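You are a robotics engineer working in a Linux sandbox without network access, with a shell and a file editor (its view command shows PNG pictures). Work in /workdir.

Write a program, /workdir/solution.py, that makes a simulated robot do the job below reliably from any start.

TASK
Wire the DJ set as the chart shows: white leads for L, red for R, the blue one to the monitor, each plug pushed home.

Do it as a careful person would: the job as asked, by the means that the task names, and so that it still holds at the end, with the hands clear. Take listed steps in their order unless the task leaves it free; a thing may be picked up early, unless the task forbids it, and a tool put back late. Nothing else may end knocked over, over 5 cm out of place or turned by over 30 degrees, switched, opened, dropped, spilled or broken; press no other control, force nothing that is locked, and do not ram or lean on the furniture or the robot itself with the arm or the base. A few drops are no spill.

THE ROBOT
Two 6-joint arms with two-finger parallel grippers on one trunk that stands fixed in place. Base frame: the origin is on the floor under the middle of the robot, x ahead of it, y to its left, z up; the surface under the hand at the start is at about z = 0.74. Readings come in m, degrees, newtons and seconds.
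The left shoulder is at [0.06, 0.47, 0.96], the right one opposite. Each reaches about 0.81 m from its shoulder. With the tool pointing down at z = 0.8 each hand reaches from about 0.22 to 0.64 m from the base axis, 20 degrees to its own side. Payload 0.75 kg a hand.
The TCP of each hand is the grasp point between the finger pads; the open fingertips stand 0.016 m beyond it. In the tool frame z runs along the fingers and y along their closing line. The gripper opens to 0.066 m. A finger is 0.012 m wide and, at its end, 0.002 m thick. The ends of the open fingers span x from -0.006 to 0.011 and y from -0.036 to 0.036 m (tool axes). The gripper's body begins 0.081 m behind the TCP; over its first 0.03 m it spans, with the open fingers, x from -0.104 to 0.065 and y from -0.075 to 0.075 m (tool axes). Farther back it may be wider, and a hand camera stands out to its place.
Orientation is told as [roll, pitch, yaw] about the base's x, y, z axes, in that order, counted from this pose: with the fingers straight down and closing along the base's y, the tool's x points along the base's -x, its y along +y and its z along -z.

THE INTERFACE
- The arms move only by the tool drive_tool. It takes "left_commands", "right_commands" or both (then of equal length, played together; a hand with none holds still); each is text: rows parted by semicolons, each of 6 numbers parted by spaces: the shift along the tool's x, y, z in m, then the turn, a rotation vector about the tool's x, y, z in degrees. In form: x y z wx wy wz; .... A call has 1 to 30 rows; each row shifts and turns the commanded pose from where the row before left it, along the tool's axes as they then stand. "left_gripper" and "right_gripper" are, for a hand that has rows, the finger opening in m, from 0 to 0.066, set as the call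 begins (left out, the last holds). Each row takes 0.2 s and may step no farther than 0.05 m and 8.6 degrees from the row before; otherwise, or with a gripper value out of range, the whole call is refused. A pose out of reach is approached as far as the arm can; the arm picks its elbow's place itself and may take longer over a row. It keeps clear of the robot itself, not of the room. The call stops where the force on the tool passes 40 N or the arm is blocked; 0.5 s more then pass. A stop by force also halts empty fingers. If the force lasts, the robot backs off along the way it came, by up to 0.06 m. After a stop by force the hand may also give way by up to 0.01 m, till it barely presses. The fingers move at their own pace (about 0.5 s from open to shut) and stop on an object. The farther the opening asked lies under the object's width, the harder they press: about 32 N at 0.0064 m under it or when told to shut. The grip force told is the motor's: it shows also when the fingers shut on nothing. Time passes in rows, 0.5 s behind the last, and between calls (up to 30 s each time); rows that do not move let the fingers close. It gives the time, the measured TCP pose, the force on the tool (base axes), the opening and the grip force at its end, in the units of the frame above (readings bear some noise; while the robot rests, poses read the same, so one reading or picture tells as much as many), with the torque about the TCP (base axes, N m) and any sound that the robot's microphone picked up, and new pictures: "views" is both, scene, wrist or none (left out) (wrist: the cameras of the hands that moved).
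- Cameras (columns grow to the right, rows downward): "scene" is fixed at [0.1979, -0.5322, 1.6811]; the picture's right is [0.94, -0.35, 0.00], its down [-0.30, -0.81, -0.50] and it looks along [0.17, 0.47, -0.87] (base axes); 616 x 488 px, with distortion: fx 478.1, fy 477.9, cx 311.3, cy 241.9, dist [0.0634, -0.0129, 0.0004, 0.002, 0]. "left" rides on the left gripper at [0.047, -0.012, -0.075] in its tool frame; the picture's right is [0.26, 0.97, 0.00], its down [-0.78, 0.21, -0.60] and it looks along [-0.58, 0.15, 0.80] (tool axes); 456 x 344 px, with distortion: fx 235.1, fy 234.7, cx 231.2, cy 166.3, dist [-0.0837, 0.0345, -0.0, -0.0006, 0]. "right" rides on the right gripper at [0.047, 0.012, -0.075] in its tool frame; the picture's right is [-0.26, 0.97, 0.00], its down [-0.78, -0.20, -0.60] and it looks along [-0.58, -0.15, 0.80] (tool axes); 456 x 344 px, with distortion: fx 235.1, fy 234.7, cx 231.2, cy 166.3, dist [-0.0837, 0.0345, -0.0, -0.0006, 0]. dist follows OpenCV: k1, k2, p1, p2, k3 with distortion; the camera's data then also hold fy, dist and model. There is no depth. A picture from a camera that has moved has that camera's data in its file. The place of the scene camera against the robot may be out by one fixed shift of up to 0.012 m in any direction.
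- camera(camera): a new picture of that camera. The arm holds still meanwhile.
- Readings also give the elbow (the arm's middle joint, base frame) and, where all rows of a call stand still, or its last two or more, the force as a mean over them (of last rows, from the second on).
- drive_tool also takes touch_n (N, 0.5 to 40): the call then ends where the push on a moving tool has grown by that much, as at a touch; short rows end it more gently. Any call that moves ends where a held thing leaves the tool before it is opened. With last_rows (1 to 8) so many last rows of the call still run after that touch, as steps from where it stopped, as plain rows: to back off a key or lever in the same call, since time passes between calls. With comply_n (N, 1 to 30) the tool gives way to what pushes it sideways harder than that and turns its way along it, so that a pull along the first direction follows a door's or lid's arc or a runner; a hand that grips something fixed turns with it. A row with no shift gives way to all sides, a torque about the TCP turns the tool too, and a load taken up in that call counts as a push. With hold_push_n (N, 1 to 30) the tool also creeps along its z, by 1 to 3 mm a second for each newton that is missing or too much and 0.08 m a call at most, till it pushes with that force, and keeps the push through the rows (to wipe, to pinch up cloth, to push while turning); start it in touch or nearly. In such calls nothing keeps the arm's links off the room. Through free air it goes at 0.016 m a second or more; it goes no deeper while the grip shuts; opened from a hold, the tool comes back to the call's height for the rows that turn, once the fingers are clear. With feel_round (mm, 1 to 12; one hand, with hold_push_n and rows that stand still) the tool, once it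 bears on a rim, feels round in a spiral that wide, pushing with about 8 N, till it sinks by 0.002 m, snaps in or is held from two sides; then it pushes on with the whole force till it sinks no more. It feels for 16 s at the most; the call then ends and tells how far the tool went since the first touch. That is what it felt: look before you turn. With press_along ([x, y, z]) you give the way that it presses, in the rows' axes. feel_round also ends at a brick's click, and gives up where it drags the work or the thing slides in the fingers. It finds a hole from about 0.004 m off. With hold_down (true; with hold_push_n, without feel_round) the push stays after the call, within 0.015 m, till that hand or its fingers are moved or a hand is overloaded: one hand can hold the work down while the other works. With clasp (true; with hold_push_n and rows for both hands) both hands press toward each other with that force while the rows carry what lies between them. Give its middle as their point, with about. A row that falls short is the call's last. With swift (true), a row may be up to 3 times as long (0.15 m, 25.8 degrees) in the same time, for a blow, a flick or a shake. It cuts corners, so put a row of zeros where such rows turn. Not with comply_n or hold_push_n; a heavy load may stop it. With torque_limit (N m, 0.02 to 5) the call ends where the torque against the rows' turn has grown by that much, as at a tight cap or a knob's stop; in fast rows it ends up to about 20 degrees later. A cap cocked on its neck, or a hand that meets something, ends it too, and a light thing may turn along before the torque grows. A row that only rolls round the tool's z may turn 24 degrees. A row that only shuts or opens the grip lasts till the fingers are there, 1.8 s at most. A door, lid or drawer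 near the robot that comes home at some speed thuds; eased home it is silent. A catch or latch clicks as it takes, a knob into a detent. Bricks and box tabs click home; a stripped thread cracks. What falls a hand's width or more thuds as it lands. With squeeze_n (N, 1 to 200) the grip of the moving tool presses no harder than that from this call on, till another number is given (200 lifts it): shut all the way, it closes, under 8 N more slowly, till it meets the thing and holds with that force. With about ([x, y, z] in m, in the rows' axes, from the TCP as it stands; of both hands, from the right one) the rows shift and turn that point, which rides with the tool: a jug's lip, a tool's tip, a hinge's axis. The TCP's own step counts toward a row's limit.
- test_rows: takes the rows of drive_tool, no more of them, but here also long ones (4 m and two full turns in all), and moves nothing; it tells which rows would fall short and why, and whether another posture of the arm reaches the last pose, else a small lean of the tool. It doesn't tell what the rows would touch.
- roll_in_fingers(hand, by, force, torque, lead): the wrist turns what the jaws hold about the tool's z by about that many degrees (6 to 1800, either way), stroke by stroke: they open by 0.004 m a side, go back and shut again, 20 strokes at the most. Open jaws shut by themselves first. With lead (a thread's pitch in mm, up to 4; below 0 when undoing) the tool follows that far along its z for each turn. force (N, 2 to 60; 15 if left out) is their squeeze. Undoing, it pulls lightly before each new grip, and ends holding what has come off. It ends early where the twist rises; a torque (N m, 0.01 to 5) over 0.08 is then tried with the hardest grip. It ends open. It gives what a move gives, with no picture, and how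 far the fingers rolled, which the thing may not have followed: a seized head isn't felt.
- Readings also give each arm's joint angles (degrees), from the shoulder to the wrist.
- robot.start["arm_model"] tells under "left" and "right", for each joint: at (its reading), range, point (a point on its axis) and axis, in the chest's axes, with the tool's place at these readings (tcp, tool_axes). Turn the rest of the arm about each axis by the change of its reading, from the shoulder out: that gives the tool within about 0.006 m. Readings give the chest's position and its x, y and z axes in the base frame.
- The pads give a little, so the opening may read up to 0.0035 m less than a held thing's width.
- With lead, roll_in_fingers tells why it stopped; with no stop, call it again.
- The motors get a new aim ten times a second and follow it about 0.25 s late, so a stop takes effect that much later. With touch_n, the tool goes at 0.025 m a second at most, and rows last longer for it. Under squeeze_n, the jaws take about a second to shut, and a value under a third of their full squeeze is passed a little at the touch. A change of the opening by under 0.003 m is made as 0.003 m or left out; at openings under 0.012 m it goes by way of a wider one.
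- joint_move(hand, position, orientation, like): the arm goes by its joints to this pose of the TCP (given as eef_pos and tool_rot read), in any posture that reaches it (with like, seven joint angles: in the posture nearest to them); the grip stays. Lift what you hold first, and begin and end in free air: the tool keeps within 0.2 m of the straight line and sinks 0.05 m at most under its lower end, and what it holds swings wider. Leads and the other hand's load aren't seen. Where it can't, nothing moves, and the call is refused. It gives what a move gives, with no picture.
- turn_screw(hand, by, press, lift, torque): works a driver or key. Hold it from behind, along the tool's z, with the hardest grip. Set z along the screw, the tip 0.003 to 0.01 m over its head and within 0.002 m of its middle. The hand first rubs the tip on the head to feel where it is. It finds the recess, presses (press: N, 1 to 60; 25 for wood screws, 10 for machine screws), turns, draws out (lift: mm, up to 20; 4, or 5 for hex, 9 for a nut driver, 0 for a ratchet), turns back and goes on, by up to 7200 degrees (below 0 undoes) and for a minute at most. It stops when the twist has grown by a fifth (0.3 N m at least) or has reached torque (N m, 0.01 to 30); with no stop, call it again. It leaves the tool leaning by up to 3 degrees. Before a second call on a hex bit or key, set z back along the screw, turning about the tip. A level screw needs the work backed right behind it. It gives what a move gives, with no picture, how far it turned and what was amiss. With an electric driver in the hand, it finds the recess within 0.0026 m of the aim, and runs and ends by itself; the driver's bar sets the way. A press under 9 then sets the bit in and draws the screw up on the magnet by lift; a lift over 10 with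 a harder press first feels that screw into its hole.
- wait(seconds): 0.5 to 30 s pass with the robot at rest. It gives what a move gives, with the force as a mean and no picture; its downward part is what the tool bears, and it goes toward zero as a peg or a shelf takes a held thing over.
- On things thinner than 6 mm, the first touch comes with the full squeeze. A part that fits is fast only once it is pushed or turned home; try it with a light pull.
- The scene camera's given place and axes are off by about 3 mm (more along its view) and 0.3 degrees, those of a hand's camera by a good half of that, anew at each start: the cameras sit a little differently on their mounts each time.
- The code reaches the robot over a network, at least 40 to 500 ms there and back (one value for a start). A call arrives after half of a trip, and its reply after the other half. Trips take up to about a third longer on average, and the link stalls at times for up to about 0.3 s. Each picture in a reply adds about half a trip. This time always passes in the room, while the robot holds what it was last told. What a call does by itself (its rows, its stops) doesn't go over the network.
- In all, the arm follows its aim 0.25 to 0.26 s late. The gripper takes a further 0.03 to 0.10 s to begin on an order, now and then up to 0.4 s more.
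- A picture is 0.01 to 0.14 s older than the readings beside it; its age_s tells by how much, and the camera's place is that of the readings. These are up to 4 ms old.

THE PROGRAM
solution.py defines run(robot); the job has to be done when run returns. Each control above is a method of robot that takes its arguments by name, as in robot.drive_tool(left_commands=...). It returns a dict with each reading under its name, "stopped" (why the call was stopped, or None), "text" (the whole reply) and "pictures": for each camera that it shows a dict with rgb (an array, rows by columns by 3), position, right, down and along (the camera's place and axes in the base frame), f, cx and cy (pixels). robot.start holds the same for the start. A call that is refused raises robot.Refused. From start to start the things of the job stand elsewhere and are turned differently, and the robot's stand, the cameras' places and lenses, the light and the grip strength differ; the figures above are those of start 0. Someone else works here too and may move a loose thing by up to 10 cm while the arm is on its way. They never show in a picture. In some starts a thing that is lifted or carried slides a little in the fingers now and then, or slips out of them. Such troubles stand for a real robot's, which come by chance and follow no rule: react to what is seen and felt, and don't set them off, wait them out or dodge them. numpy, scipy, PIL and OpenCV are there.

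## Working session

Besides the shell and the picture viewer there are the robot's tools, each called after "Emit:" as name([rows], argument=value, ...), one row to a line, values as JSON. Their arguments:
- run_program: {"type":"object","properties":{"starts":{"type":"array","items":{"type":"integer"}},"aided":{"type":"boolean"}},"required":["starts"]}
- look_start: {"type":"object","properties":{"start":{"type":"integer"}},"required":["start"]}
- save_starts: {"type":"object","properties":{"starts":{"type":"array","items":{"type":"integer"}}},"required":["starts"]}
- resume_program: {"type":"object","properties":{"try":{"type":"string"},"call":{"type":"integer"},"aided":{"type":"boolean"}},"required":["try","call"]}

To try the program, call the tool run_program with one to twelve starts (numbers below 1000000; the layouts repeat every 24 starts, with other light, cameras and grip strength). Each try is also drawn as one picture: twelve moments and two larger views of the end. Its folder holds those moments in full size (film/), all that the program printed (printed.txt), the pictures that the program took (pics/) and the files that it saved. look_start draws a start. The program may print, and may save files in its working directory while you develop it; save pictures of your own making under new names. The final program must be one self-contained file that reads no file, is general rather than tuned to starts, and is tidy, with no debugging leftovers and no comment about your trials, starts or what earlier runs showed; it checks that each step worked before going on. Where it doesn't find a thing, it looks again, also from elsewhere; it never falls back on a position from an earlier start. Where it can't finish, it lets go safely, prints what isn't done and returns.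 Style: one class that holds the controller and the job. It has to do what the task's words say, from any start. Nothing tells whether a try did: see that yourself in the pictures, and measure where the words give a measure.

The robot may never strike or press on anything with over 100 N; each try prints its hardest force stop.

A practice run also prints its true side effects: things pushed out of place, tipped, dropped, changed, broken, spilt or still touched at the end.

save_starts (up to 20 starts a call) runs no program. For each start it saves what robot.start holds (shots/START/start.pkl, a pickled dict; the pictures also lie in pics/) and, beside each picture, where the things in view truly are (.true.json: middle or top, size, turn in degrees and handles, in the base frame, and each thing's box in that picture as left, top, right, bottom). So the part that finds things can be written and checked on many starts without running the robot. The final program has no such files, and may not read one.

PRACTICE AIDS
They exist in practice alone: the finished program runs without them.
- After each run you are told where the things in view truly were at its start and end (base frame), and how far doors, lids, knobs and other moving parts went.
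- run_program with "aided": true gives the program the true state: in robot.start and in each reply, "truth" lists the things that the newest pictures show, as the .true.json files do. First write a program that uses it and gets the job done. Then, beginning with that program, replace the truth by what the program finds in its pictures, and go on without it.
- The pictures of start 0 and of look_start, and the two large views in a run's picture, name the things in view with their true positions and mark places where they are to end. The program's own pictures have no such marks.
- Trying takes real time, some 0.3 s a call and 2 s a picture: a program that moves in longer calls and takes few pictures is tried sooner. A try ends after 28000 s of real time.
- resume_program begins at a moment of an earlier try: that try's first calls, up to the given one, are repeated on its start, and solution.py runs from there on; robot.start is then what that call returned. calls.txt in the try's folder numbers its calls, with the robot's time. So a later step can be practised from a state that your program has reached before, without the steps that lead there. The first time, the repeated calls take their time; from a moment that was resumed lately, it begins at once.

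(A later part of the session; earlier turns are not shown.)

View /workdir/v/a.png

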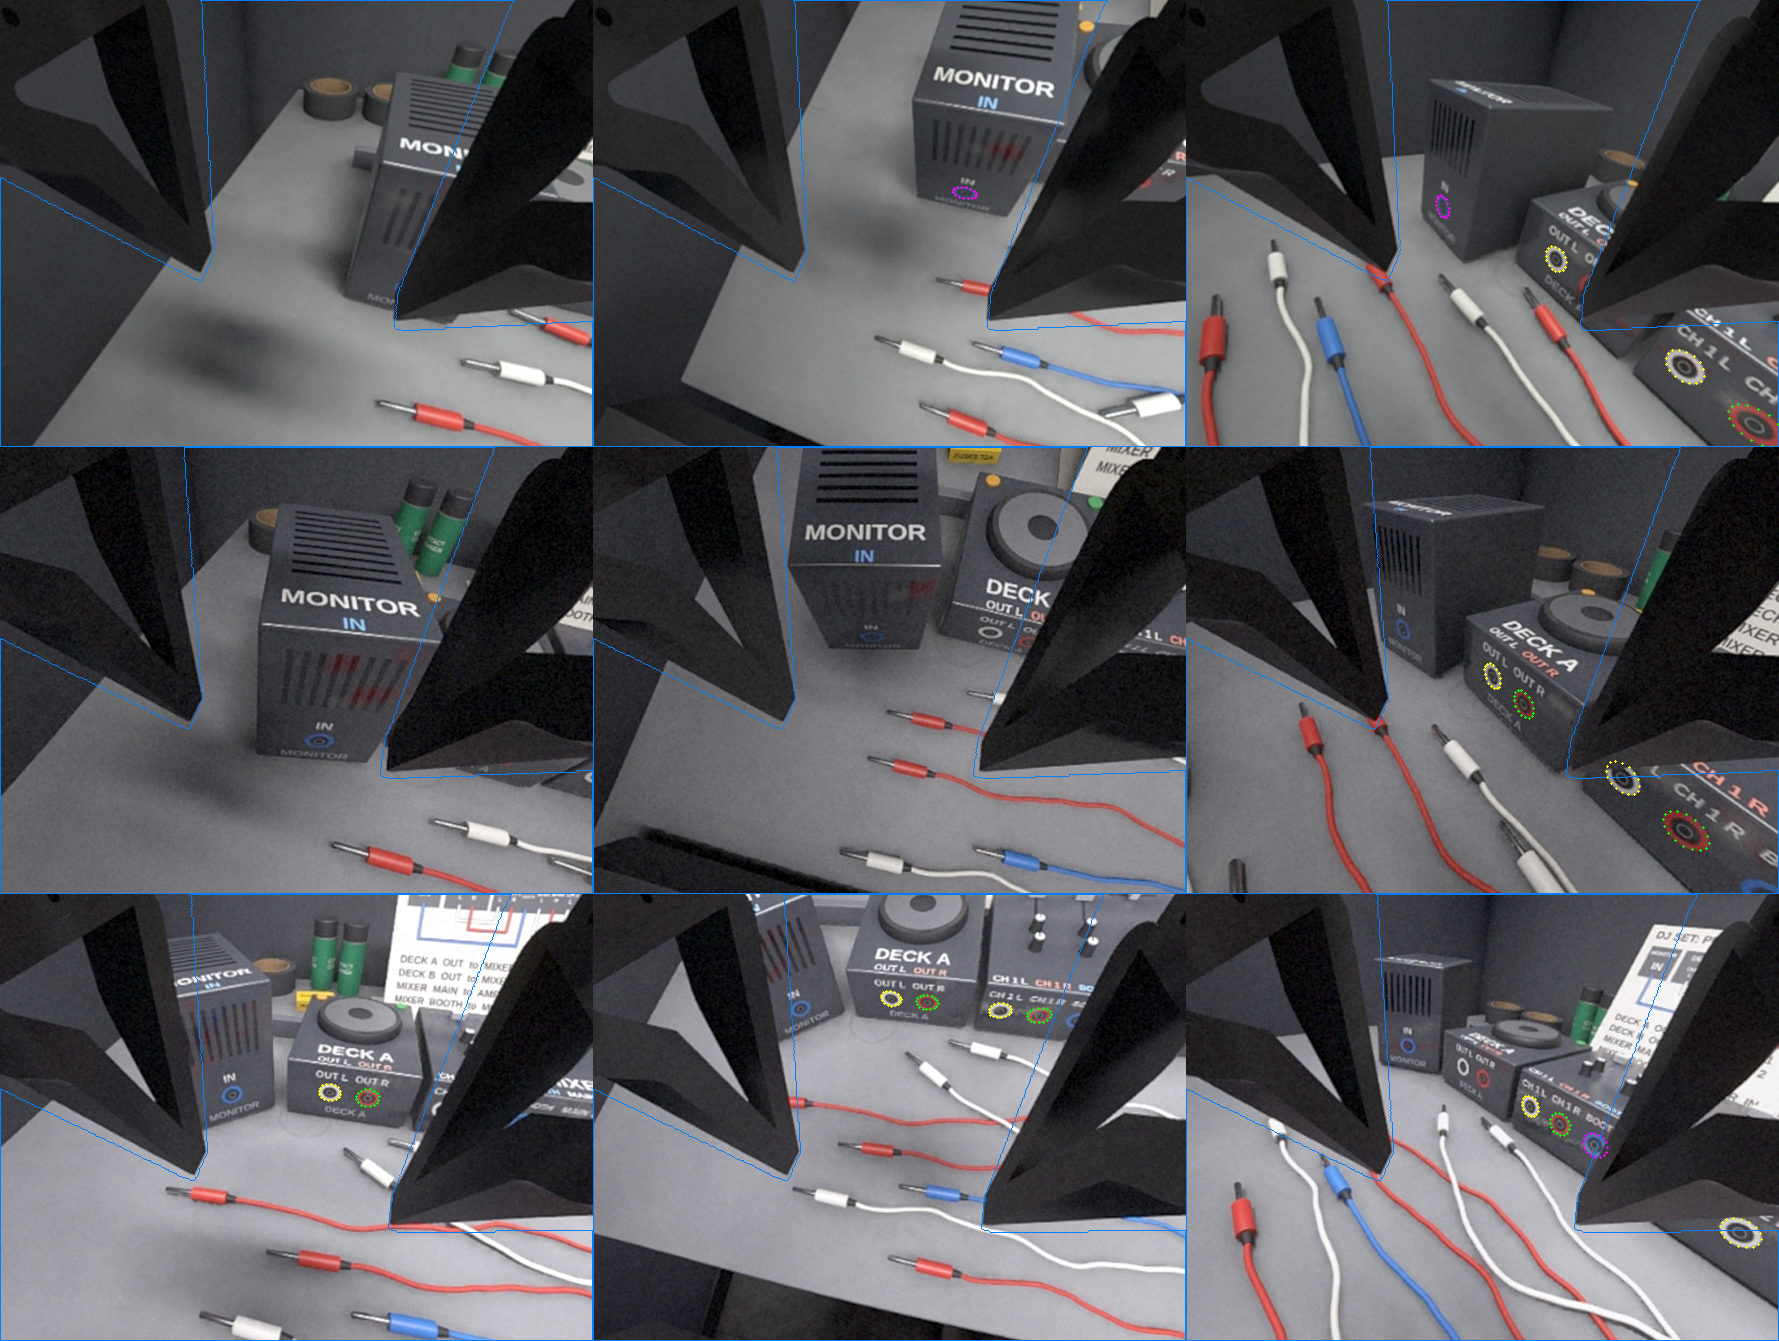

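```bash
cd /workdir; ls; ls dev src runs; cat src/00_head.py src/10_motion.py
```

```text
dev
pics
runs
shots
solution.py
src
start0
v
dev:
F0.pkl
F1.pkl
F12.pkl
F18.pkl
__pycache__
ba0.py
build.py
cal11.pkl
cal12.pkl
cal16.pkl
cal18.pkl
cal19.pkl
cal2.pkl
cal23.pkl
cal3.pkl
cal6.pkl
cal8.pkl
core.py
dbg.py
feat0.py
kin.py
lib.py
mont.py
t1.py
t2.py
t3.py
t4.py
t5.py
t6.py
t7.py
t8.py
tail_survey.py
xlib.py
ylib.py

runs:
003_start12
004_start0
005_start0
005_start1
005_start12
005_start18
006_start0
006_start3
007_start0
008_start0
009_start0
010_start0
011_start11
011_start12
011_start16
011_start18
011_start19
011_start2
011_start23
011_start3
011_start6
011_start8

src:
00_head.py
10_motion.py
20_vision.py
30_calib.py
"""Wire a DJ set: seven leads, fourteen plugs, two arms.

The hand cameras find the sockets and the plugs and calibrate the arms on them.  Each lead is
taken by one plug and drawn along, which shows its other plug and brings that within reach.
Each plug is measured in the fingers, lined up with its socket and pushed until it snaps home.
Lengths are in m, forces in N, angles in radians unless a name says degrees.
"""
import itertools
from types import SimpleNamespace as Record

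import cv2
import numpy as np
from scipy.linalg import block_diag
from scipy.optimize import linear_sum_assignment
from scipy.spatial.transform import Rotation

SIDES = ("left", "right")
OUTWARD = {"left": 1, "right": -1}
OTHER = {"left": "right", "right": "left"}
COLOURS = ("white", "red", "blue")
BRIGHT, SEEN = 3, 4  # Picture layers after those of the three colours.
X, Y, Z = np.eye(3)
DEG = np.pi / 180
FINGERS_DOWN = np.diag([-1.0, 1.0, -1.0])

TABLE = 0.74
SOCKET_HEIGHT = 0.785
RING_INNER, RING_OUTER = 0.0086, 0.013
# Name: colour, unit, place along the row from the mixer's middle (to the left).
SOCKETS = {
    "MONITOR IN": ("blue", "monitor", 0.388),
    "DECK A OUT L": ("white", "deck A", 0.2675),
    "DECK A OUT R": ("red", "deck A", 0.2225),
    "CH 1 L": ("white", "mixer", 0.135),
    "CH 1 R": ("red", "mixer", 0.09),
    "BOOTH": ("blue", "mixer", 0.045),
    "MAIN L": ("white", "mixer", 0.0),
    "MAIN R": ("red", "mixer", -0.045),
    "CH 2 L": ("white", "mixer", -0.09),
    "CH 2 R": ("red", "mixer", -0.135),
    "DECK B OUT L": ("white", "deck B", -0.2225),
    "DECK B OUT R": ("red", "deck B", -0.2675),
    "AMP IN L": ("white", "amp", -0.373),
    "AMP IN R": ("red", "amp", -0.418),
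}
# How far each unit may stand from its place in the row.
UNIT_DOUBT = {"monitor": 0.04, "deck A": 0.002, "mixer": 0.0, "deck B": 0.002, "amp": 0.04}
# The chart: each lead's left and right socket.
CHART = (
    ("DECK A OUT L", "CH 1 L"), ("DECK A OUT R", "CH 1 R"),
    ("CH 2 L", "DECK B OUT L"), ("CH 2 R", "DECK B OUT R"),
    ("MAIN L", "AMP IN L"), ("MAIN R", "AMP IN R"),
    ("MONITOR IN", "BOOTH"),
)

# A plug along its axis, from the middle of its coloured body toward the tip.
CONE_END, BODY_HALF, PIN_TIP = -0.0275, 0.018, 0.046
BODY_RADIUS, PIN_RADIUS = 0.0066, 0.0031
LEAD_LENGTH = 0.55

# Corners of the finger at positive y, from its pad's plane, in tool axes.
FINGER = np.array([[10, 0, 17], [10, 3, 17], [-1, 0, 16], [-1, 3, 16], [21, 7, -36], [20, 23, -34],
                   [27, 12, -55], [27, 24, -55], [-32, 2, -55], [-32, 24, -55],
                   [8, 2, -62], [18, 10, -70], [18, 24, -70], [-36, 2, -78], [-36, 24, -78]]) / 1000

# Joints from the shoulder out: stiffness (N m / rad), play from friction, sag, limits.
STIFFNESS = np.array([2.1, 4.5, 5.7, 2.0, 3.4, 2.0]) / DEG
PLAY = np.array([0.17, 1.0, 0.55, 0.3, 0.35, 0.2]) * DEG
SAG = np.array([0.0, -1.0, -0.2, 0.0, 0.0, 0.0]) * DEG
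LOWEST = np.array([-110, -80, 12, -105, 14, -168]) * DEG
HIGHEST = np.array([110, 67, 165, 105, 122, 168]) * DEG


def unit(v):
    return v / np.linalg.norm(v, axis=-1, keepdims=True)


def norm(v):
    return np.linalg.norm(v, axis=-1)


def turn(vector):
    """The rotation matrix of a rotation vector."""
    return cv2.Rodrigues(np.asarray(vector, float))[0]


def turn_of(matrix):
    """The rotation vector of a rotation matrix."""
    return Rotation.from_matrix(matrix).as_rotvec()


def level(heading):
    """The level unit vector with this heading."""
    return np.array([np.cos(heading), np.sin(heading), 0.0])


def heading_of(v):
    return np.arctan2(v[1], v[0])


def attitude(heading, tilt, roll=0.0):
    """Tool axes over a level plug: fingers tilted toward its tip, then rolled round it."""
    return turn(Z * heading) @ turn(X * roll) @ turn(-Y * tilt) @ FINGERS_DOWN


class Wiring:
    """The controller of both arms and the job."""

    def __init__(self, robot):
        self.robot = robot
        self.reply = robot.start
        self.arms = {side: self.build_arm(side) for side in SIDES}
        for side in SIDES:
            self.arms[side].command = self.joints(side)
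        self.sockets = {}
        self.plugs = []

    # ---- Kinematics ----

    def build_arm(self, side):
        model = self.robot.start["arm_model"][side]
        used = [0, 1, 3, 4, 5, 6]
        chest = np.array(self.robot.start["chest position"])
        q = np.radians(model["at"])[used]
        points, axes = np.array(model["point"])[used] + chest, np.array(model["axis"])[used]
        shoulder, elbow, wrist = points[1], points[2], points[4]
        tool = Rotation.from_matrix(np.array(model["tool_axes"]).T).as_matrix()
        signs = np.sign([axes[0, 2], 1, 1, axes[3] @ (wrist - elbow), 1, axes[5] @ tool[:, 2]])
        frames = self.frames(q * signs)
        picture = self.robot.start["pictures"][side]
        place, rotation = self.read_pose(side)
        camera = rotation.T @ np.column_stack([picture[k] for k in ("right", "down", "along")])
        return Record(
            signs=signs, shoulder=shoulder, upper=frames[1].T @ (elbow - shoulder),
            fore=norm(wrist - elbow), hand=tool.T @ (model["tcp"] + chest - wrist),
            flange=frames[5].T @ tool,
            mount=(rotation.T @ (picture["position"] - place), Rotation.from_matrix(camera).as_matrix()),
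            offset=np.zeros(6), mount_shift=np.zeros(3), mount_turn=np.zeros(3),
            sag=SAG.copy(), play=PLAY.copy(), command=None, opening=0.066, held=None)

    @staticmethod
    def frames(a):
        """The axes of the links for the signed joint angles a."""
        steps = (Z * a[0], Y * a[1], Y * (a[2] - np.pi / 2), X * a[3], Y * a[4], X * a[5])
        return list(itertools.accumulate(map(turn, steps), np.matmul))

    def forward(self, side, q, jacobian=False):
        arm = self.arms[side]
        f = self.frames(q * arm.signs)
        elbow = arm.shoulder + f[1] @ arm.upper
        wrist = elbow + f[2][:, 0] * arm.fore
        rotation = f[5] @ arm.flange
        place = wrist + rotation @ arm.hand
        if not jacobian:
            return place, rotation
        axes = np.array([m[:, k] for m, k in zip(f, (2, 1, 1, 0, 1, 0))]) * arm.signs[:, None]
        pivots = np.array([arm.shoulder, arm.shoulder, elbow, wrist, wrist, wrist])
        return np.vstack([np.cross(axes, place - pivots).T, axes.T])

    def inverse(self, side, place, rotation, near=None):
        """Joint angles for a pose, in the posture nearest to near; short of it if out of reach."""
        arm = self.arms[side]
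        reach = place - rotation @ arm.hand - arm.shoulder
        upper, span = norm(arm.upper), norm(reach)
        bend = np.arccos(np.clip((span**2 - upper**2 - arm.fore**2) / (2 * upper * arm.fore), -1, 1))
        lean = (np.arctan2(norm(reach[:2]), reach[2])
                - np.arctan2(arm.fore * np.sin(bend), upper + arm.fore * np.cos(bend)))
        kink = np.arctan2(arm.upper[0], arm.upper[2])
        base = [heading_of(reach), lean - kink, bend + kink]
        m = self.frames(base + [0, 0, 0])[2].T @ rotation @ arm.flange.T
        wrist = np.array([np.arctan2(m[1, 0], -m[2, 0]), np.arccos(np.clip(m[0, 0], -1, 1)),
                          np.arctan2(m[0, 1], m[0, 2])])
        q = np.r_[base, wrist] * arm.signs
        if near is None:
            return q
        flipped = q * [1, 1, 1, 1, -1, 1] + [0, 0, 0, np.pi, 0, np.pi]
        options = [near + (o - near + np.pi) % (2 * np.pi) - np.pi for o in (q, flipped)]
        return min(options, key=lambda o: norm(o - near))

    def read_pose(self, side):
        rotation = Rotation.from_euler("xyz", self.reply[side + "_tool_rot"], degrees=True).as_matrix()
        return np.array(self.reply[side + "_eef_pos"]), rotation @ FINGERS_DOWN

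    def joints(self, side):
        near = np.radians(self.reply[side + "_joint angles"])[[0, 1, 3, 4, 5, 6]]
        return self.inverse(side, *self.read_pose(side), near)

    def pose(self, side):
        """The calibrated pose of the tool."""
        return self.forward(side, self.joints(side) + self.arms[side].offset)

    def solve(self, side, place, rotation):
        """The joint readings at which the tool truly has this pose."""
        return self.inverse(side, np.asarray(place, float), rotation) - self.arms[side].offset

    def margin(self, side, place, rotation):
        """How far the joints stay from their limits and singular postures, in degrees."""
        q = self.solve(side, place, rotation)
        room = np.minimum(q - LOWEST, HIGHEST - q) / DEG
        room[2] -= 22
        return room.min()

    # ---- Motion ----

    def route(self, side, goals, step):
        """Joint readings along straight lines of the tool through the goal poses."""
        offset = self.arms[side].offset
        q, path = self.joints(side), []
        for place, rotation in goals:
            goal, begin = self.solve(side, place, rotation), q
            start, end = self.forward(side, begin + offset)[0], self.forward(side, goal + offset)[0]
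            count = int(max(norm(end - start) / step, np.abs(goal - begin).max() / (7 * DEG))) + 1
            for share in np.arange(1, count + 1) / count:
                q = begin + (goal - begin) * share
                for _ in range(3):
                    miss = start + (end - start) * share - self.forward(side, q + offset)[0]
                    lever = self.forward(side, q + offset, True)[:3, :3]
                    q = q + np.r_[np.linalg.solve(lever.T @ lever + 1e-4 * np.eye(3), lever.T @ miss), 0, 0, 0]
                path.append(q)
        return path

    def lead_ahead(self, side, path):
        """Commands that make the soft joints follow a path, and each joint's last direction."""
        arm = self.arms[side]
        before = self.joints(side)
        lead = np.clip((arm.command - before - arm.sag) / arm.play, -1, 1)
        commands, run = [], np.zeros(6)
        for q in path:
            change = q - before
            run = np.where(run * change > 0, run + change, change)
            lead = np.clip(lead + change / (0.03 * DEG), -1, 1)
            commands.append(q + arm.sag + arm.play * lead)
            before = q
        return commands, run

    def rows(self, side, commands):
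        """The commands as (row text, command) pairs, each within the limits of a row."""
        rows, last = [], self.arms[side].command
        place, rotation = self.forward(side, last)
        waiting = list(commands)
        while waiting:
            new_place, new_rotation = self.forward(side, waiting[0])
            shift, twist = rotation.T @ (new_place - place), turn_of(rotation.T @ new_rotation) / DEG
            if norm(shift) > 0.049 or norm(twist) > 8.4:
                waiting.insert(0, (last + waiting[0]) / 2)
                continue
            last, place, rotation = waiting.pop(0), new_place, new_rotation
            rows.append((" ".join(f"{v:.6f}" for v in (*shift, *twist)), last))
        return rows

    def send(self, commands, opening=None, look=False, **options):
        """Play joint commands on one or both arms; True if nothing stopped them."""
        rows = {side: self.rows(side, c) for side, c in commands.items()}
        count = max(map(len, rows.values()))
        for side, own in rows.items():
            own += [("0 0 0 0 0 0", own[-1][1])] * (count - len(own))
            if opening is not None:
                self.arms[side].opening = options[side + "_gripper"] = opening
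        for first in range(0, count, 30):
            parts = {side: own[first:first + 30] for side, own in rows.items()}
            texts = {side + "_commands": ";".join(text for text, _ in part) for side, part in parts.items()}
            if look and first + 30 >= count:
                options["views"] = "wrist"
            self.reply = self.robot.drive_tool(**texts, **options)
            rebased = "measured one" in self.reply["text"]
            for side, part in parts.items():
                self.arms[side].command = self.joints(side) if rebased else part[-1][1]
            if self.reply["stopped"]:
                return False
        return True

    def move(self, goals, step=0.04, **options):
        """Move one or both tools through poses in free air, learning the joints' sag and play."""
        plans = {side: self.lead_ahead(side, self.route(side, poses, step)) for side, poses in goals.items()}
        if not self.send({side: plan[0] + plan[0][-1:] for side, plan in plans.items()}, **options):
            return False
        for side, (_, run) in plans.items():
            arm = self.arms[side]
            sense = np.sign(run) * (np.abs(run) > 0.25 * DEG)
            surprise = arm.command - self.joints(side) - arm.sag - arm.play * sense
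            surprise = np.clip(surprise, -0.6 * DEG, 0.6 * DEG) * np.abs(sense)
            arm.sag += 0.5 * surprise
            arm.play = np.clip(arm.play + 0.2 * surprise * sense, 0.3 * PLAY, 2.5 * PLAY)
        return True
```

```bash
cd /workdir; cat src/20_vision.py src/30_calib.py
```

```text
    # ---- Pictures ----

    def view(self, side):
        """The newest picture of a hand camera, as layers: three colours, brightness, visibility."""
        arm, picture = self.arms[side], self.reply["pictures"][side]
        axes = Rotation.from_matrix(np.column_stack([picture[k] for k in ("right", "down", "along")]))
        rotation = axes.as_matrix() @ arm.mount[1].T
        q = self.inverse(side, picture["position"] - rotation @ arm.mount[0], rotation, self.joints(side))
        view = Record(side=side, q=q, dist=picture["dist"], focal=np.array([picture["f"], picture["fy"]]),
                      middle=np.array([picture["cx"], picture["cy"]]))
        self.place_camera(view)
        rgb = picture["rgb"].astype(np.float32)
        seen = np.ones(rgb.shape[:2], np.uint8)
        place, rotation = view.tool
        for sense in (1, -1):
            corners = (FINGER + Y * self.reply[side + "_opening"] / 2) * [1, sense, 1]
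            hull = cv2.convexHull(self.project(view, place + corners @ rotation.T).astype(np.int32))
            cv2.fillConvexPoly(seen, hull, 0)
        lit = rgb[::4, ::4][(seen[::4, ::4] > 0)]
        lit = lit[lit[:, 1] >= np.median(lit[:, 1])] + 1
        red, green, blue = cv2.split(rgb / np.median(lit / lit[:, 1:2], axis=0))
        view.layers = np.dstack([np.minimum(np.minimum(red, green), blue), red - np.maximum(green, blue),
                                 blue - red, np.maximum(np.maximum(red, green), blue), seen])
        return view

    def place_camera(self, view):
        arm = self.arms[view.side]
        place, rotation = view.tool = self.forward(view.side, view.q + arm.offset)
        view.place = place + rotation @ (arm.mount[0] + arm.mount_shift)
        view.axes = rotation @ turn(arm.mount_turn) @ arm.mount[1]

    @staticmethod
    def project(view, points):
        local = (points - view.place).astype(np.float32) @ view.axes.astype(np.float32)
        depth = np.maximum(local[..., 2], 1e-3)
        x, y = np.clip(local[..., 0] / depth, -4, 4), np.clip(local[..., 1] / depth, -4, 4)
        k1, k2, p1, p2 = view.dist[:4]
        square = np.minimum(x * x + y * y, 2.5)
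        gain = 1 + square * (k1 + square * k2) + 2 * (p1 * y + p2 * x)
        return np.stack([(x * gain + p2 * square) * view.focal[0] + view.middle[0],
                         (y * gain + p1 * square) * view.focal[1] + view.middle[1]], -1).astype(np.float32)

    def sample(self, view, points):
        """The layers where these points appear; all zero outside the picture."""
        pixels = self.project(view, points).reshape(-1, 2)
        count = len(pixels)
        pixels = np.pad(pixels, ((0, 256 - count % 256), (0, 0))).reshape(-1, 256, 2)
        values = cv2.remap(view.layers, pixels, None, cv2.INTER_LINEAR).reshape(-1, 5)
        return values[:count].reshape(points.shape[:-1] + (5,))

    def fit_edges(self, views, outline, start, prior, spans):
        """Fit a model's outline to the edges in pictures; its parameters and the share of edges met.

        outline(parameters, eye) gives points, their tangents, the directions in which their layer
        falls, their layers and whether the fall may also be a rise.  prior gives scaled residuals.
        """
        x, steps = np.array(start, float), np.linspace(-1, 1, 25)
        for span in spans:
            planes, weights, visible = [], [], []
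            for view in views:
                points, tangents, falls, layers, either = outline(x, view.place)
                across = unit(np.cross(tangents, points - view.place))
                across *= np.sign(np.sum(across * falls, axis=1))[:, None]
                pixel = norm(points - view.place) / view.focal[0]
                reach = np.maximum(span, 2.5 * pixel)
                probes = points[:, None] + (across * reach[:, None])[:, None] * steps[:, None]
                gap = (across * 0.8 * pixel[:, None])[:, None]
                inner, outer = self.sample(view, probes - gap), self.sample(view, probes + gap)
                index = np.arange(len(points))
                fall = (inner - outer)[index, :, layers]
                fall = np.where(either[:, None], np.abs(fall), fall)
                fall /= (inner + outer)[:, :, BRIGHT].mean(axis=1, keepdims=True) / 2 + 15
                clear = np.minimum(inner, outer)[..., SEEN] > 0.99
                fall *= clear
                best = np.clip(np.argmax(fall * (1 - 0.5 * steps**2), axis=1), 1, len(steps) - 2)
                around = np.abs(steps - steps[best, None]) * reach[:, None] < 1.3 * pixel[:, None]
                peak = np.maximum(fall - 0.6 * fall[index, best, None], 0) * around + 1e-9 * around
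                found = points + across * (reach * (peak @ steps) / peak.sum(axis=1))[:, None]
                planes.append(unit(np.cross(tangents, found - view.place)))
                visible.append(clear[:, len(steps) // 2])
                weights.append(np.clip((fall[index, best] - 0.03) / 0.15, 0, 1) * visible[-1])
            weights, visible = np.concatenate(weights), np.concatenate(visible)

            def misses(p):
                return np.concatenate([np.sum(plane * unit(outline(p, view.place)[0] - view.place), axis=1)
                                       * view.focal[0] for view, plane in zip(views, planes)])

            miss, bias = misses(x), prior(x)
            nudges = np.eye(len(x)) * 1e-5
            slope = np.array([misses(x + n) - miss for n in nudges]).T / 1e-5
            pull = np.array([prior(x + n) - bias for n in nudges]).T / 1e-5
            change = np.zeros(len(x))
            for scale in (4.0, 2.0, 1.0, 0.7, 0.7):
                trust = weights / (1 + ((miss + slope @ change) / scale)**2)**2
                change = -np.linalg.solve((slope.T * trust) @ slope + pull.T @ pull,
                                          (slope.T * trust) @ miss + pull.T @ bias)
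            x += change
        met = (np.abs(miss + slope @ change) < 1.0) & (weights > 0.3)
        return x, met.sum() / max(visible.sum(), 0.5 * len(visible))

    # ---- Sockets in pictures ----

    def ring_contrast(self, view, centres, heading=0.0):
        """For each colour, how clearly a socket's ring stands round each of these centres."""
        angles = np.arange(12) * 30 * DEG
        spokes = np.outer(np.cos(angles), level(heading + np.pi / 2)) + np.outer(np.sin(angles), Z)
        inner, ring, outer = (self.sample(view, centres[:, None] + spokes * r) for r in (0.0063, 0.0108, 0.0156))
        contrast = (ring - np.maximum(inner, outer))[..., :3] / (ring[..., BRIGHT, None] + 15)
        seen = ring[..., SEEN] > 0.99
        contrast = np.sort(np.where(seen[..., None], contrast, 0.1), axis=1)
        return contrast[:, :8].mean(axis=1) * (seen.sum(axis=1) >= 7)[:, None]

    def fit_ring(self, views, colour, centre, heading, spread=(0.05, 10 * DEG)):
        """The centre and heading of a socket's ring and the share of its edges that were met."""
        angles = np.tile(np.arange(32) * np.pi / 16, 2)
        radii, senses = np.repeat([RING_INNER, RING_OUTER], 32), np.repeat([-1, 1], 32)

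        def outline(p, _):
            across = level(p[3] + np.pi / 2)
            spokes = np.outer(np.cos(angles), across) + np.outer(np.sin(angles), Z)
            return (p[:3] + spokes * radii[:, None], np.cross(level(p[3]), spokes), spokes * senses[:, None],
                    np.full(64, COLOURS.index(colour)), np.zeros(64, bool))

        start, scale = np.r_[centre, heading], np.repeat(spread, (3, 1))
        x, share = self.fit_edges(views, outline, start, lambda p: (p - start) / scale, (0.003, 0.002, 0.001))
        return Record(colour=colour, centre=x[:3], heading=x[3], share=share)

    def find_rings(self, view, heights=(0.0,)):
        """All socket rings that a picture shows, at these heights over the expected one."""
        grid = np.stack(np.meshgrid(np.arange(0.38, 0.70, 0.003), view.place[1] + np.arange(-0.3, 0.3, 0.002),
                                    np.add(heights, SOCKET_HEIGHT)), -1).reshape(-1, 3)
        grid = grid[(norm(grid - view.place) < 0.42) & (unit(grid - view.place)[:, 0] > 0.4)]
        top, hole = self.sample(view, grid + Z * 0.0108), self.sample(view, grid + Z * 0.0063)
        grid = grid[(top - hole)[:, :3].max(axis=1) > 0.1 * (top[:, BRIGHT] + 15)]
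        contrast, rings = self.ring_contrast(view, grid), []
        while len(grid) and contrast.max() > 0.1:
            best, colour = np.unravel_index(contrast.argmax(), contrast.shape)
            ring = self.fit_ring([view], COLOURS[colour], grid[best], 0.0)
            if ring.share > 0.6 and abs(ring.centre[2] - grid[best, 2]) < 0.03:
                rings.append(ring)
            contrast[norm(np.cross(grid - view.place, unit(grid[best] - view.place))) < 0.016] = 0
        return rings

    # ---- Plugs in pictures ----

    @staticmethod
    def plug_outline(centre, axis, eye, colour):
        """The outline of a plug for fit_edges."""
        side = unit(np.cross(axis, eye - centre))
        top = np.cross(side, axis)
        behind = np.sign((centre - eye) @ axis)
        tint, parts = COLOURS.index(colour), []
        body, cone, pin = np.linspace(-0.015, 0.015, 11), np.array([-0.026, -0.024, -0.022]), np.linspace(0.026, 0.041, 5)
        for sense in (side, -side):
            for along, radius, fall, layer, either in (
                    (body, BODY_RADIUS, sense, tint, False),
                    (cone, 0.0028 + 0.16 * (cone - CONE_END), -sense, BRIGHT, False),
                    (pin, PIN_RADIUS, sense, BRIGHT, True)):
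                parts.append((np.outer(along, axis) + np.outer(radius, sense), axis, fall, layer, either))
        neck = 0.0043 if (centre - axis * BODY_HALF - eye) @ axis > 0 else BODY_RADIUS - 0.0003
        for along, radius, degrees, fall, layer, either in (
                (BODY_HALF - 0.0003, behind * (BODY_RADIUS - 0.0003), (-40, -20, 0, 20, 40), axis, tint, False),
                (-BODY_HALF, neck, (-30, -15, 0, 15, 30), -axis, BRIGHT, False),
                (CONE_END, 0.0026, (-25, 0, 25), axis, BRIGHT, False)):
            angles = np.array(degrees) * DEG
            spokes = np.outer(np.cos(angles), top) + np.outer(np.sin(angles), side)
            tangents = side + np.outer(np.tan(angles), -top) * (np.sign(radius) * 0.8)
            parts.append((along * axis + radius * spokes, tangents, fall, layer, either))
        ball = (PIN_TIP - PIN_RADIUS) * axis
        ahead = unit(np.cross(eye - centre - ball, side))
        angles = np.array([-40, -20, 0, 20, 40]) * DEG
        spokes = np.outer(np.cos(angles), ahead) + np.outer(np.sin(angles), side)
        parts.append((ball + PIN_RADIUS * spokes, np.cross(spokes, eye - centre - ball), spokes, BRIGHT, True))
        points, tangents, falls = (np.vstack([np.broadcast_to(part[k], part[0].shape) for part in parts])
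                                   for k in range(3))
        counts = [len(part[0]) for part in parts]
        return (centre + points, tangents, falls, *(np.repeat([part[k] for part in parts], counts) for k in (3, 4)))

    def plug_likeness(self, view, colour, centres, axes):
        """How much the picture looks like a plug of this colour at each of these poses."""
        side = unit(np.cross(axes, view.place - centres))
        top = np.cross(side, axes)
        spots = np.array([(t, s, 0) for t in (-13, -7, 0, 7, 14) for s in (-4.4, 4.4)]
                         + [(t, s, 0) for t in (-13, -4, 4, 13) for s in (-9.3, 9.3)]
                         + [(-22, 0, 3), (-25, 0, 3), (24, 0, 0), (31, 0, 0), (38, 0, 0)]
                         + [(-32, s, 2) for s in (-1.5, 0, 1.5)]) / 1000
        values = self.sample(view, centres[:, None] + spots @ np.stack([axes, side, top], axis=1))
        tint, bright, seen = values[..., COLOURS.index(colour)], values[..., BRIGHT], values[..., SEEN] > 0.99
        body = np.sort(tint[:, :10], axis=1)[:, 1:8].mean(axis=1)
        flank = np.sort(tint[:, 10:18], axis=1)[:, 2:7].mean(axis=1)
        glow = bright[:, :10].mean(axis=1) + 15
        pin = np.median(tint[:, 20:23], axis=1)
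        stands_out = np.minimum(body - flank, body - pin) / glow
        dark_cone = 1 - (bright[:, 18:20].mean(axis=1) + 15) / glow
        cord = (tint[:, 23:].max(axis=1) - np.maximum(pin, tint[:, 18:20].mean(axis=1))) / glow * seen[:, 24]
        likeness = np.minimum(stands_out, 0.35) + 0.3 * stands_out + 0.6 * dark_cone + 0.4 * np.clip(cord, -0.3, 0.5)
        return likeness * (stands_out > 0.08) * seen[:, :10].all(axis=1) * seen[:, 18:21].all(axis=1)

    def fit_plug(self, views, colour, centre, axis, spread=(0.02, 0.02, 0.003, 20 * DEG, 4 * DEG)):
        """The pose of a plug near the given one and the share of its edges that were met."""
        def direction(p):
            return level(p[3]) * np.cos(p[4]) + Z * np.sin(p[4])

        start = np.r_[centre, heading_of(axis), np.arcsin(axis[2])]
        x, share = self.fit_edges(views, lambda p, eye: self.plug_outline(p[:3], direction(p), eye, colour),
                                  start, lambda p: (p - start) / spread, (0.004, 0.002, 0.001))
        return Record(colour=colour, centre=x[:3], axis=direction(x), share=share)

    def find_plugs(self, view, colours=COLOURS, middle=None, extent=0.3):
        """All plugs that a picture shows lying on the table, up to extent from middle."""
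        middle, cell = view.place if middle is None else middle, 0.0015
        xs, ys = (middle[k] + np.arange(-extent, extent, cell) for k in (0, 1))
        grid = np.stack(np.meshgrid(xs[(xs > 0.1) & (xs < 0.68)], ys, [TABLE + BODY_RADIUS], indexing="ij"), -1)[:, :, 0]
        flat = self.sample(view, grid)
        usable = (flat[..., SEEN] > 0.99) & (unit(view.place - grid)[..., 2] > 0.5)
        ground = cv2.morphologyEx(cv2.GaussianBlur(flat[..., 0], (0, 0), 1.0), cv2.MORPH_OPEN, np.ones((17, 17)))
        flat[..., 0] -= ground
        headings, shifts = (g.ravel() for g in np.meshgrid(np.arange(0, 360, 10) * DEG, np.arange(-6, 7) * 0.0025))
        axes, plugs = np.column_stack([np.cos(headings), np.sin(headings), 0 * headings]), []
        for colour in colours:
            tint = flat[..., COLOURS.index(colour)] / (flat[..., BRIGHT] + 15) * usable
            thick = cv2.GaussianBlur(cv2.erode(tint, cv2.getStructuringElement(cv2.MORPH_ELLIPSE, (7, 7))), (0, 0), 1.2)
            for _ in range(30):
                cell_at = np.unravel_index(thick.argmax(), thick.shape)
                if thick[cell_at] < (0.08 if colour == "white" else 0.18):
                    break
                spot = grid[cell_at]
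                thick[norm(grid - spot) < 0.009] = 0
                centres = spot + axes * shifts[:, None]
                likeness = self.plug_likeness(view, colour, centres, axes)
                best = likeness.argmax()
                if likeness[best] < 0.45:
                    continue
                plug = self.fit_plug([view], colour, centres[best], axes[best])
                plug.likeness = self.plug_likeness(view, colour, plug.centre[None], plug.axis[None])[0]
                if plug.share > 0.45 and plug.likeness > 0.45 and not any(
                        norm(plug.centre - p.centre) < 0.01 for p in plugs):
                    plugs.append(plug)
                    offset = grid - plug.centre
                    thick[(np.abs(offset @ plug.axis) < 0.022) & (norm(np.cross(offset, plug.axis)) < 0.007)] = 0
        return plugs

    # ---- Calibration ----

    @staticmethod
    def sighting(view, centre):
        """A point in the camera's axes, which stays valid when the calibration changes."""
        return (centre - view.place) @ view.axes

    @staticmethod
    def seen_at(view, sighting, height):
        """Where a sighting's ray meets this height."""
        ray = view.axes @ sighting
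        return view.place + ray * (height - view.place[2]) / ray[2]

    @staticmethod
    def find_row(rings, near=None):
        """The places of all sockets in the row that suits most of these (colour, centre) rings."""
        along = np.outer([s[2] for s in SOCKETS.values()], Y)
        centres = np.array([centre for _, centre in rings])
        alike = np.array([[colour == s[0] for s in SOCKETS.values()] for colour, _ in rings])
        rows = [centres[i] - along[k] + along for i, k in np.argwhere(alike)]
        if near is not None:
            rows = [row for row in rows if abs(row[0, 1] - near[0, 1]) < 0.045] + [near]
        return max(rows, key=lambda row: (
            np.exp(-(norm((centres[:, None] - row) * [0.5, 1, 0]) / 0.02)**2) * alike).max(axis=1).sum())

    def adjust(self, sightings, landmarks):
        """Fit the arms' joint offsets, the cameras' mounts and the landmarks to all sightings.

        The landmarks are the sockets in their row, then plugs on the table.  A sighting is (view,
        landmark's index, point in the camera's axes, relative doubt of its range).
        """
        views = list({id(s[0]): s[0] for s in sightings}.values())
        which_view = [[id(v) for v in views].index(id(s[0])) for s in sightings]
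        which_mark, seen, range_doubt = (np.array([s[k] for s in sightings]) for k in (1, 2, 3))
        units = np.array([s[1] for s in SOCKETS.values()])
        loose = np.array([UNIT_DOUBT[u] for u in units])
        in_row = 0.1**2 + (units[:, None] == units) * loose**2 + np.diag((0.0003 + 0.1 * loose)**2)
        in_row = np.kron(in_row, np.diag([1, 1, 0])) + np.kron(0.002**2 + np.eye(len(units)) * 0.0003**2, np.outer(Z, Z))
        arm_doubt = np.tile(np.repeat([0.04, 0.0015, 0.003], (6, 3, 3)), 2)
        plug_doubt = np.tile([0.1, 0.1, 0.0007], len(landmarks) - len(units))
        whiten = block_diag(np.diag(1 / arm_doubt), np.linalg.inv(np.linalg.cholesky(in_row)), np.diag(1 / plug_doubt))

        def misses(x):
            for arm, own in zip(self.arms.values(), x[:24].reshape(2, 12)):
                arm.offset, arm.mount_shift, arm.mount_turn = own[:6].copy(), own[6:9].copy(), own[9:].copy()
            for view in views:
                self.place_camera(view)
            places, axes = np.array([v.place for v in views]), np.array([v.axes for v in views])
            local = np.einsum("ni,nij->nj", x[24:].reshape(-1, 3)[which_mark] - places[which_view], axes[which_view])
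            return np.column_stack([(unit(local) - unit(seen)) / 0.002,
                                    (norm(local) / norm(seen) - 1) / range_doubt])

        expected = np.r_[np.zeros(24), np.ravel(landmarks)]
        x = expected.copy()
        x[:24] = np.concatenate([np.r_[a.offset, a.mount_shift, a.mount_turn] for a in self.arms.values()])
        for tolerance in (40, 15, 6, 3, 2, 1.5, 1.5):
            miss, bias = misses(x), whiten @ (x - expected)
            slope = np.zeros(miss.shape + x.shape)
            for k in range(24):
                slope[:, :, k] = (misses(x + 1e-6 * (np.arange(len(x)) == k)) - miss) / 1e-6
            for k in range(3):
                moved = x + 1e-6 * np.r_[np.zeros(24), np.tile(np.eye(3)[k], len(landmarks))]
                slope[np.arange(len(miss)), :, 24 + 3 * which_mark + k] = (misses(moved) - miss) / 1e-6
            slope, miss_size = np.vstack([slope.reshape(-1, len(x)), whiten]), np.repeat(norm(miss), 4)
            trust = 1 / (1 + np.r_[miss_size / tolerance, bias / 3]**2)
            x -= np.linalg.solve((slope.T * trust) @ slope, (slope.T * trust) @ np.r_[miss.ravel(), bias])
        return x[24:].reshape(-1, 3), np.median(norm(misses(x)[:, :3]))

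    def match_rings(self, rings, gate):
        """Name the (view, colour, sighting) rings; their sightings for adjust, and the row."""
        placed = [(colour, self.seen_at(view, sighting, SOCKET_HEIGHT)) for view, colour, sighting in rings]
        row, sightings = self.find_row(placed), []
        for side in SIDES:
            own = [k for k, ring in enumerate(rings) if ring[0].side == side]
            own_row = self.find_row([placed[k] for k in own], row)
            for k in own:
                gaps = [norm((place - placed[k][1]) * [0.5, 1, 0]) + (colour != placed[k][0])
                        for place, (colour, _, _) in zip(own_row, SOCKETS.values())]
                index = int(np.argmin(gaps))
                if gaps[index] < gate + 1.5 * UNIT_DOUBT[list(SOCKETS.values())[index][1]]:
                    sightings.append((rings[k][0], index, rings[k][2], 0.03))
        return sightings, list(row)

    def calibrate(self, views):
        """Calibrate both arms on the rings and plugs in these views and locate the sockets."""
        for heights, gate in (((-0.04, -0.02, 0, 0.02, 0.04), 0.04), ((-0.008, 0.008), 0.02)):
            rings = [(view, ring.colour, self.sighting(view, ring.centre))
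                     for view in views for ring in self.find_rings(view, heights)]
            if min(sum(ring[0].side == side for ring in rings) for side in SIDES) < 8:
                return False
            self.adjust(*self.match_rings(rings, gate))
        plugs = [(view, plug.colour, self.sighting(view, plug.centre))
                 for view in views for plug in self.find_plugs(view) if plug.share > 0.75]
        for gate in (0.012, 0.005):
            sightings, landmarks = self.match_rings(rings, 0.012)
            colours = [None] * len(landmarks)
            for view, colour, sighting in plugs:
                centre = self.seen_at(view, sighting, TABLE + BODY_RADIUS)
                gaps = [norm(place - centre) + (colour != c) for place, c in zip(landmarks, colours)] + [gate]
                sightings.append((view, int(np.argmin(gaps)), sighting, 1.0))
                if min(gaps) == gate:
                    landmarks.append(centre)
                    colours.append(colour)
            places, residue = self.adjust(sightings, landmarks)
        self.sightings, self.places, self.residue = sightings, places, residue
        return residue < 2
```

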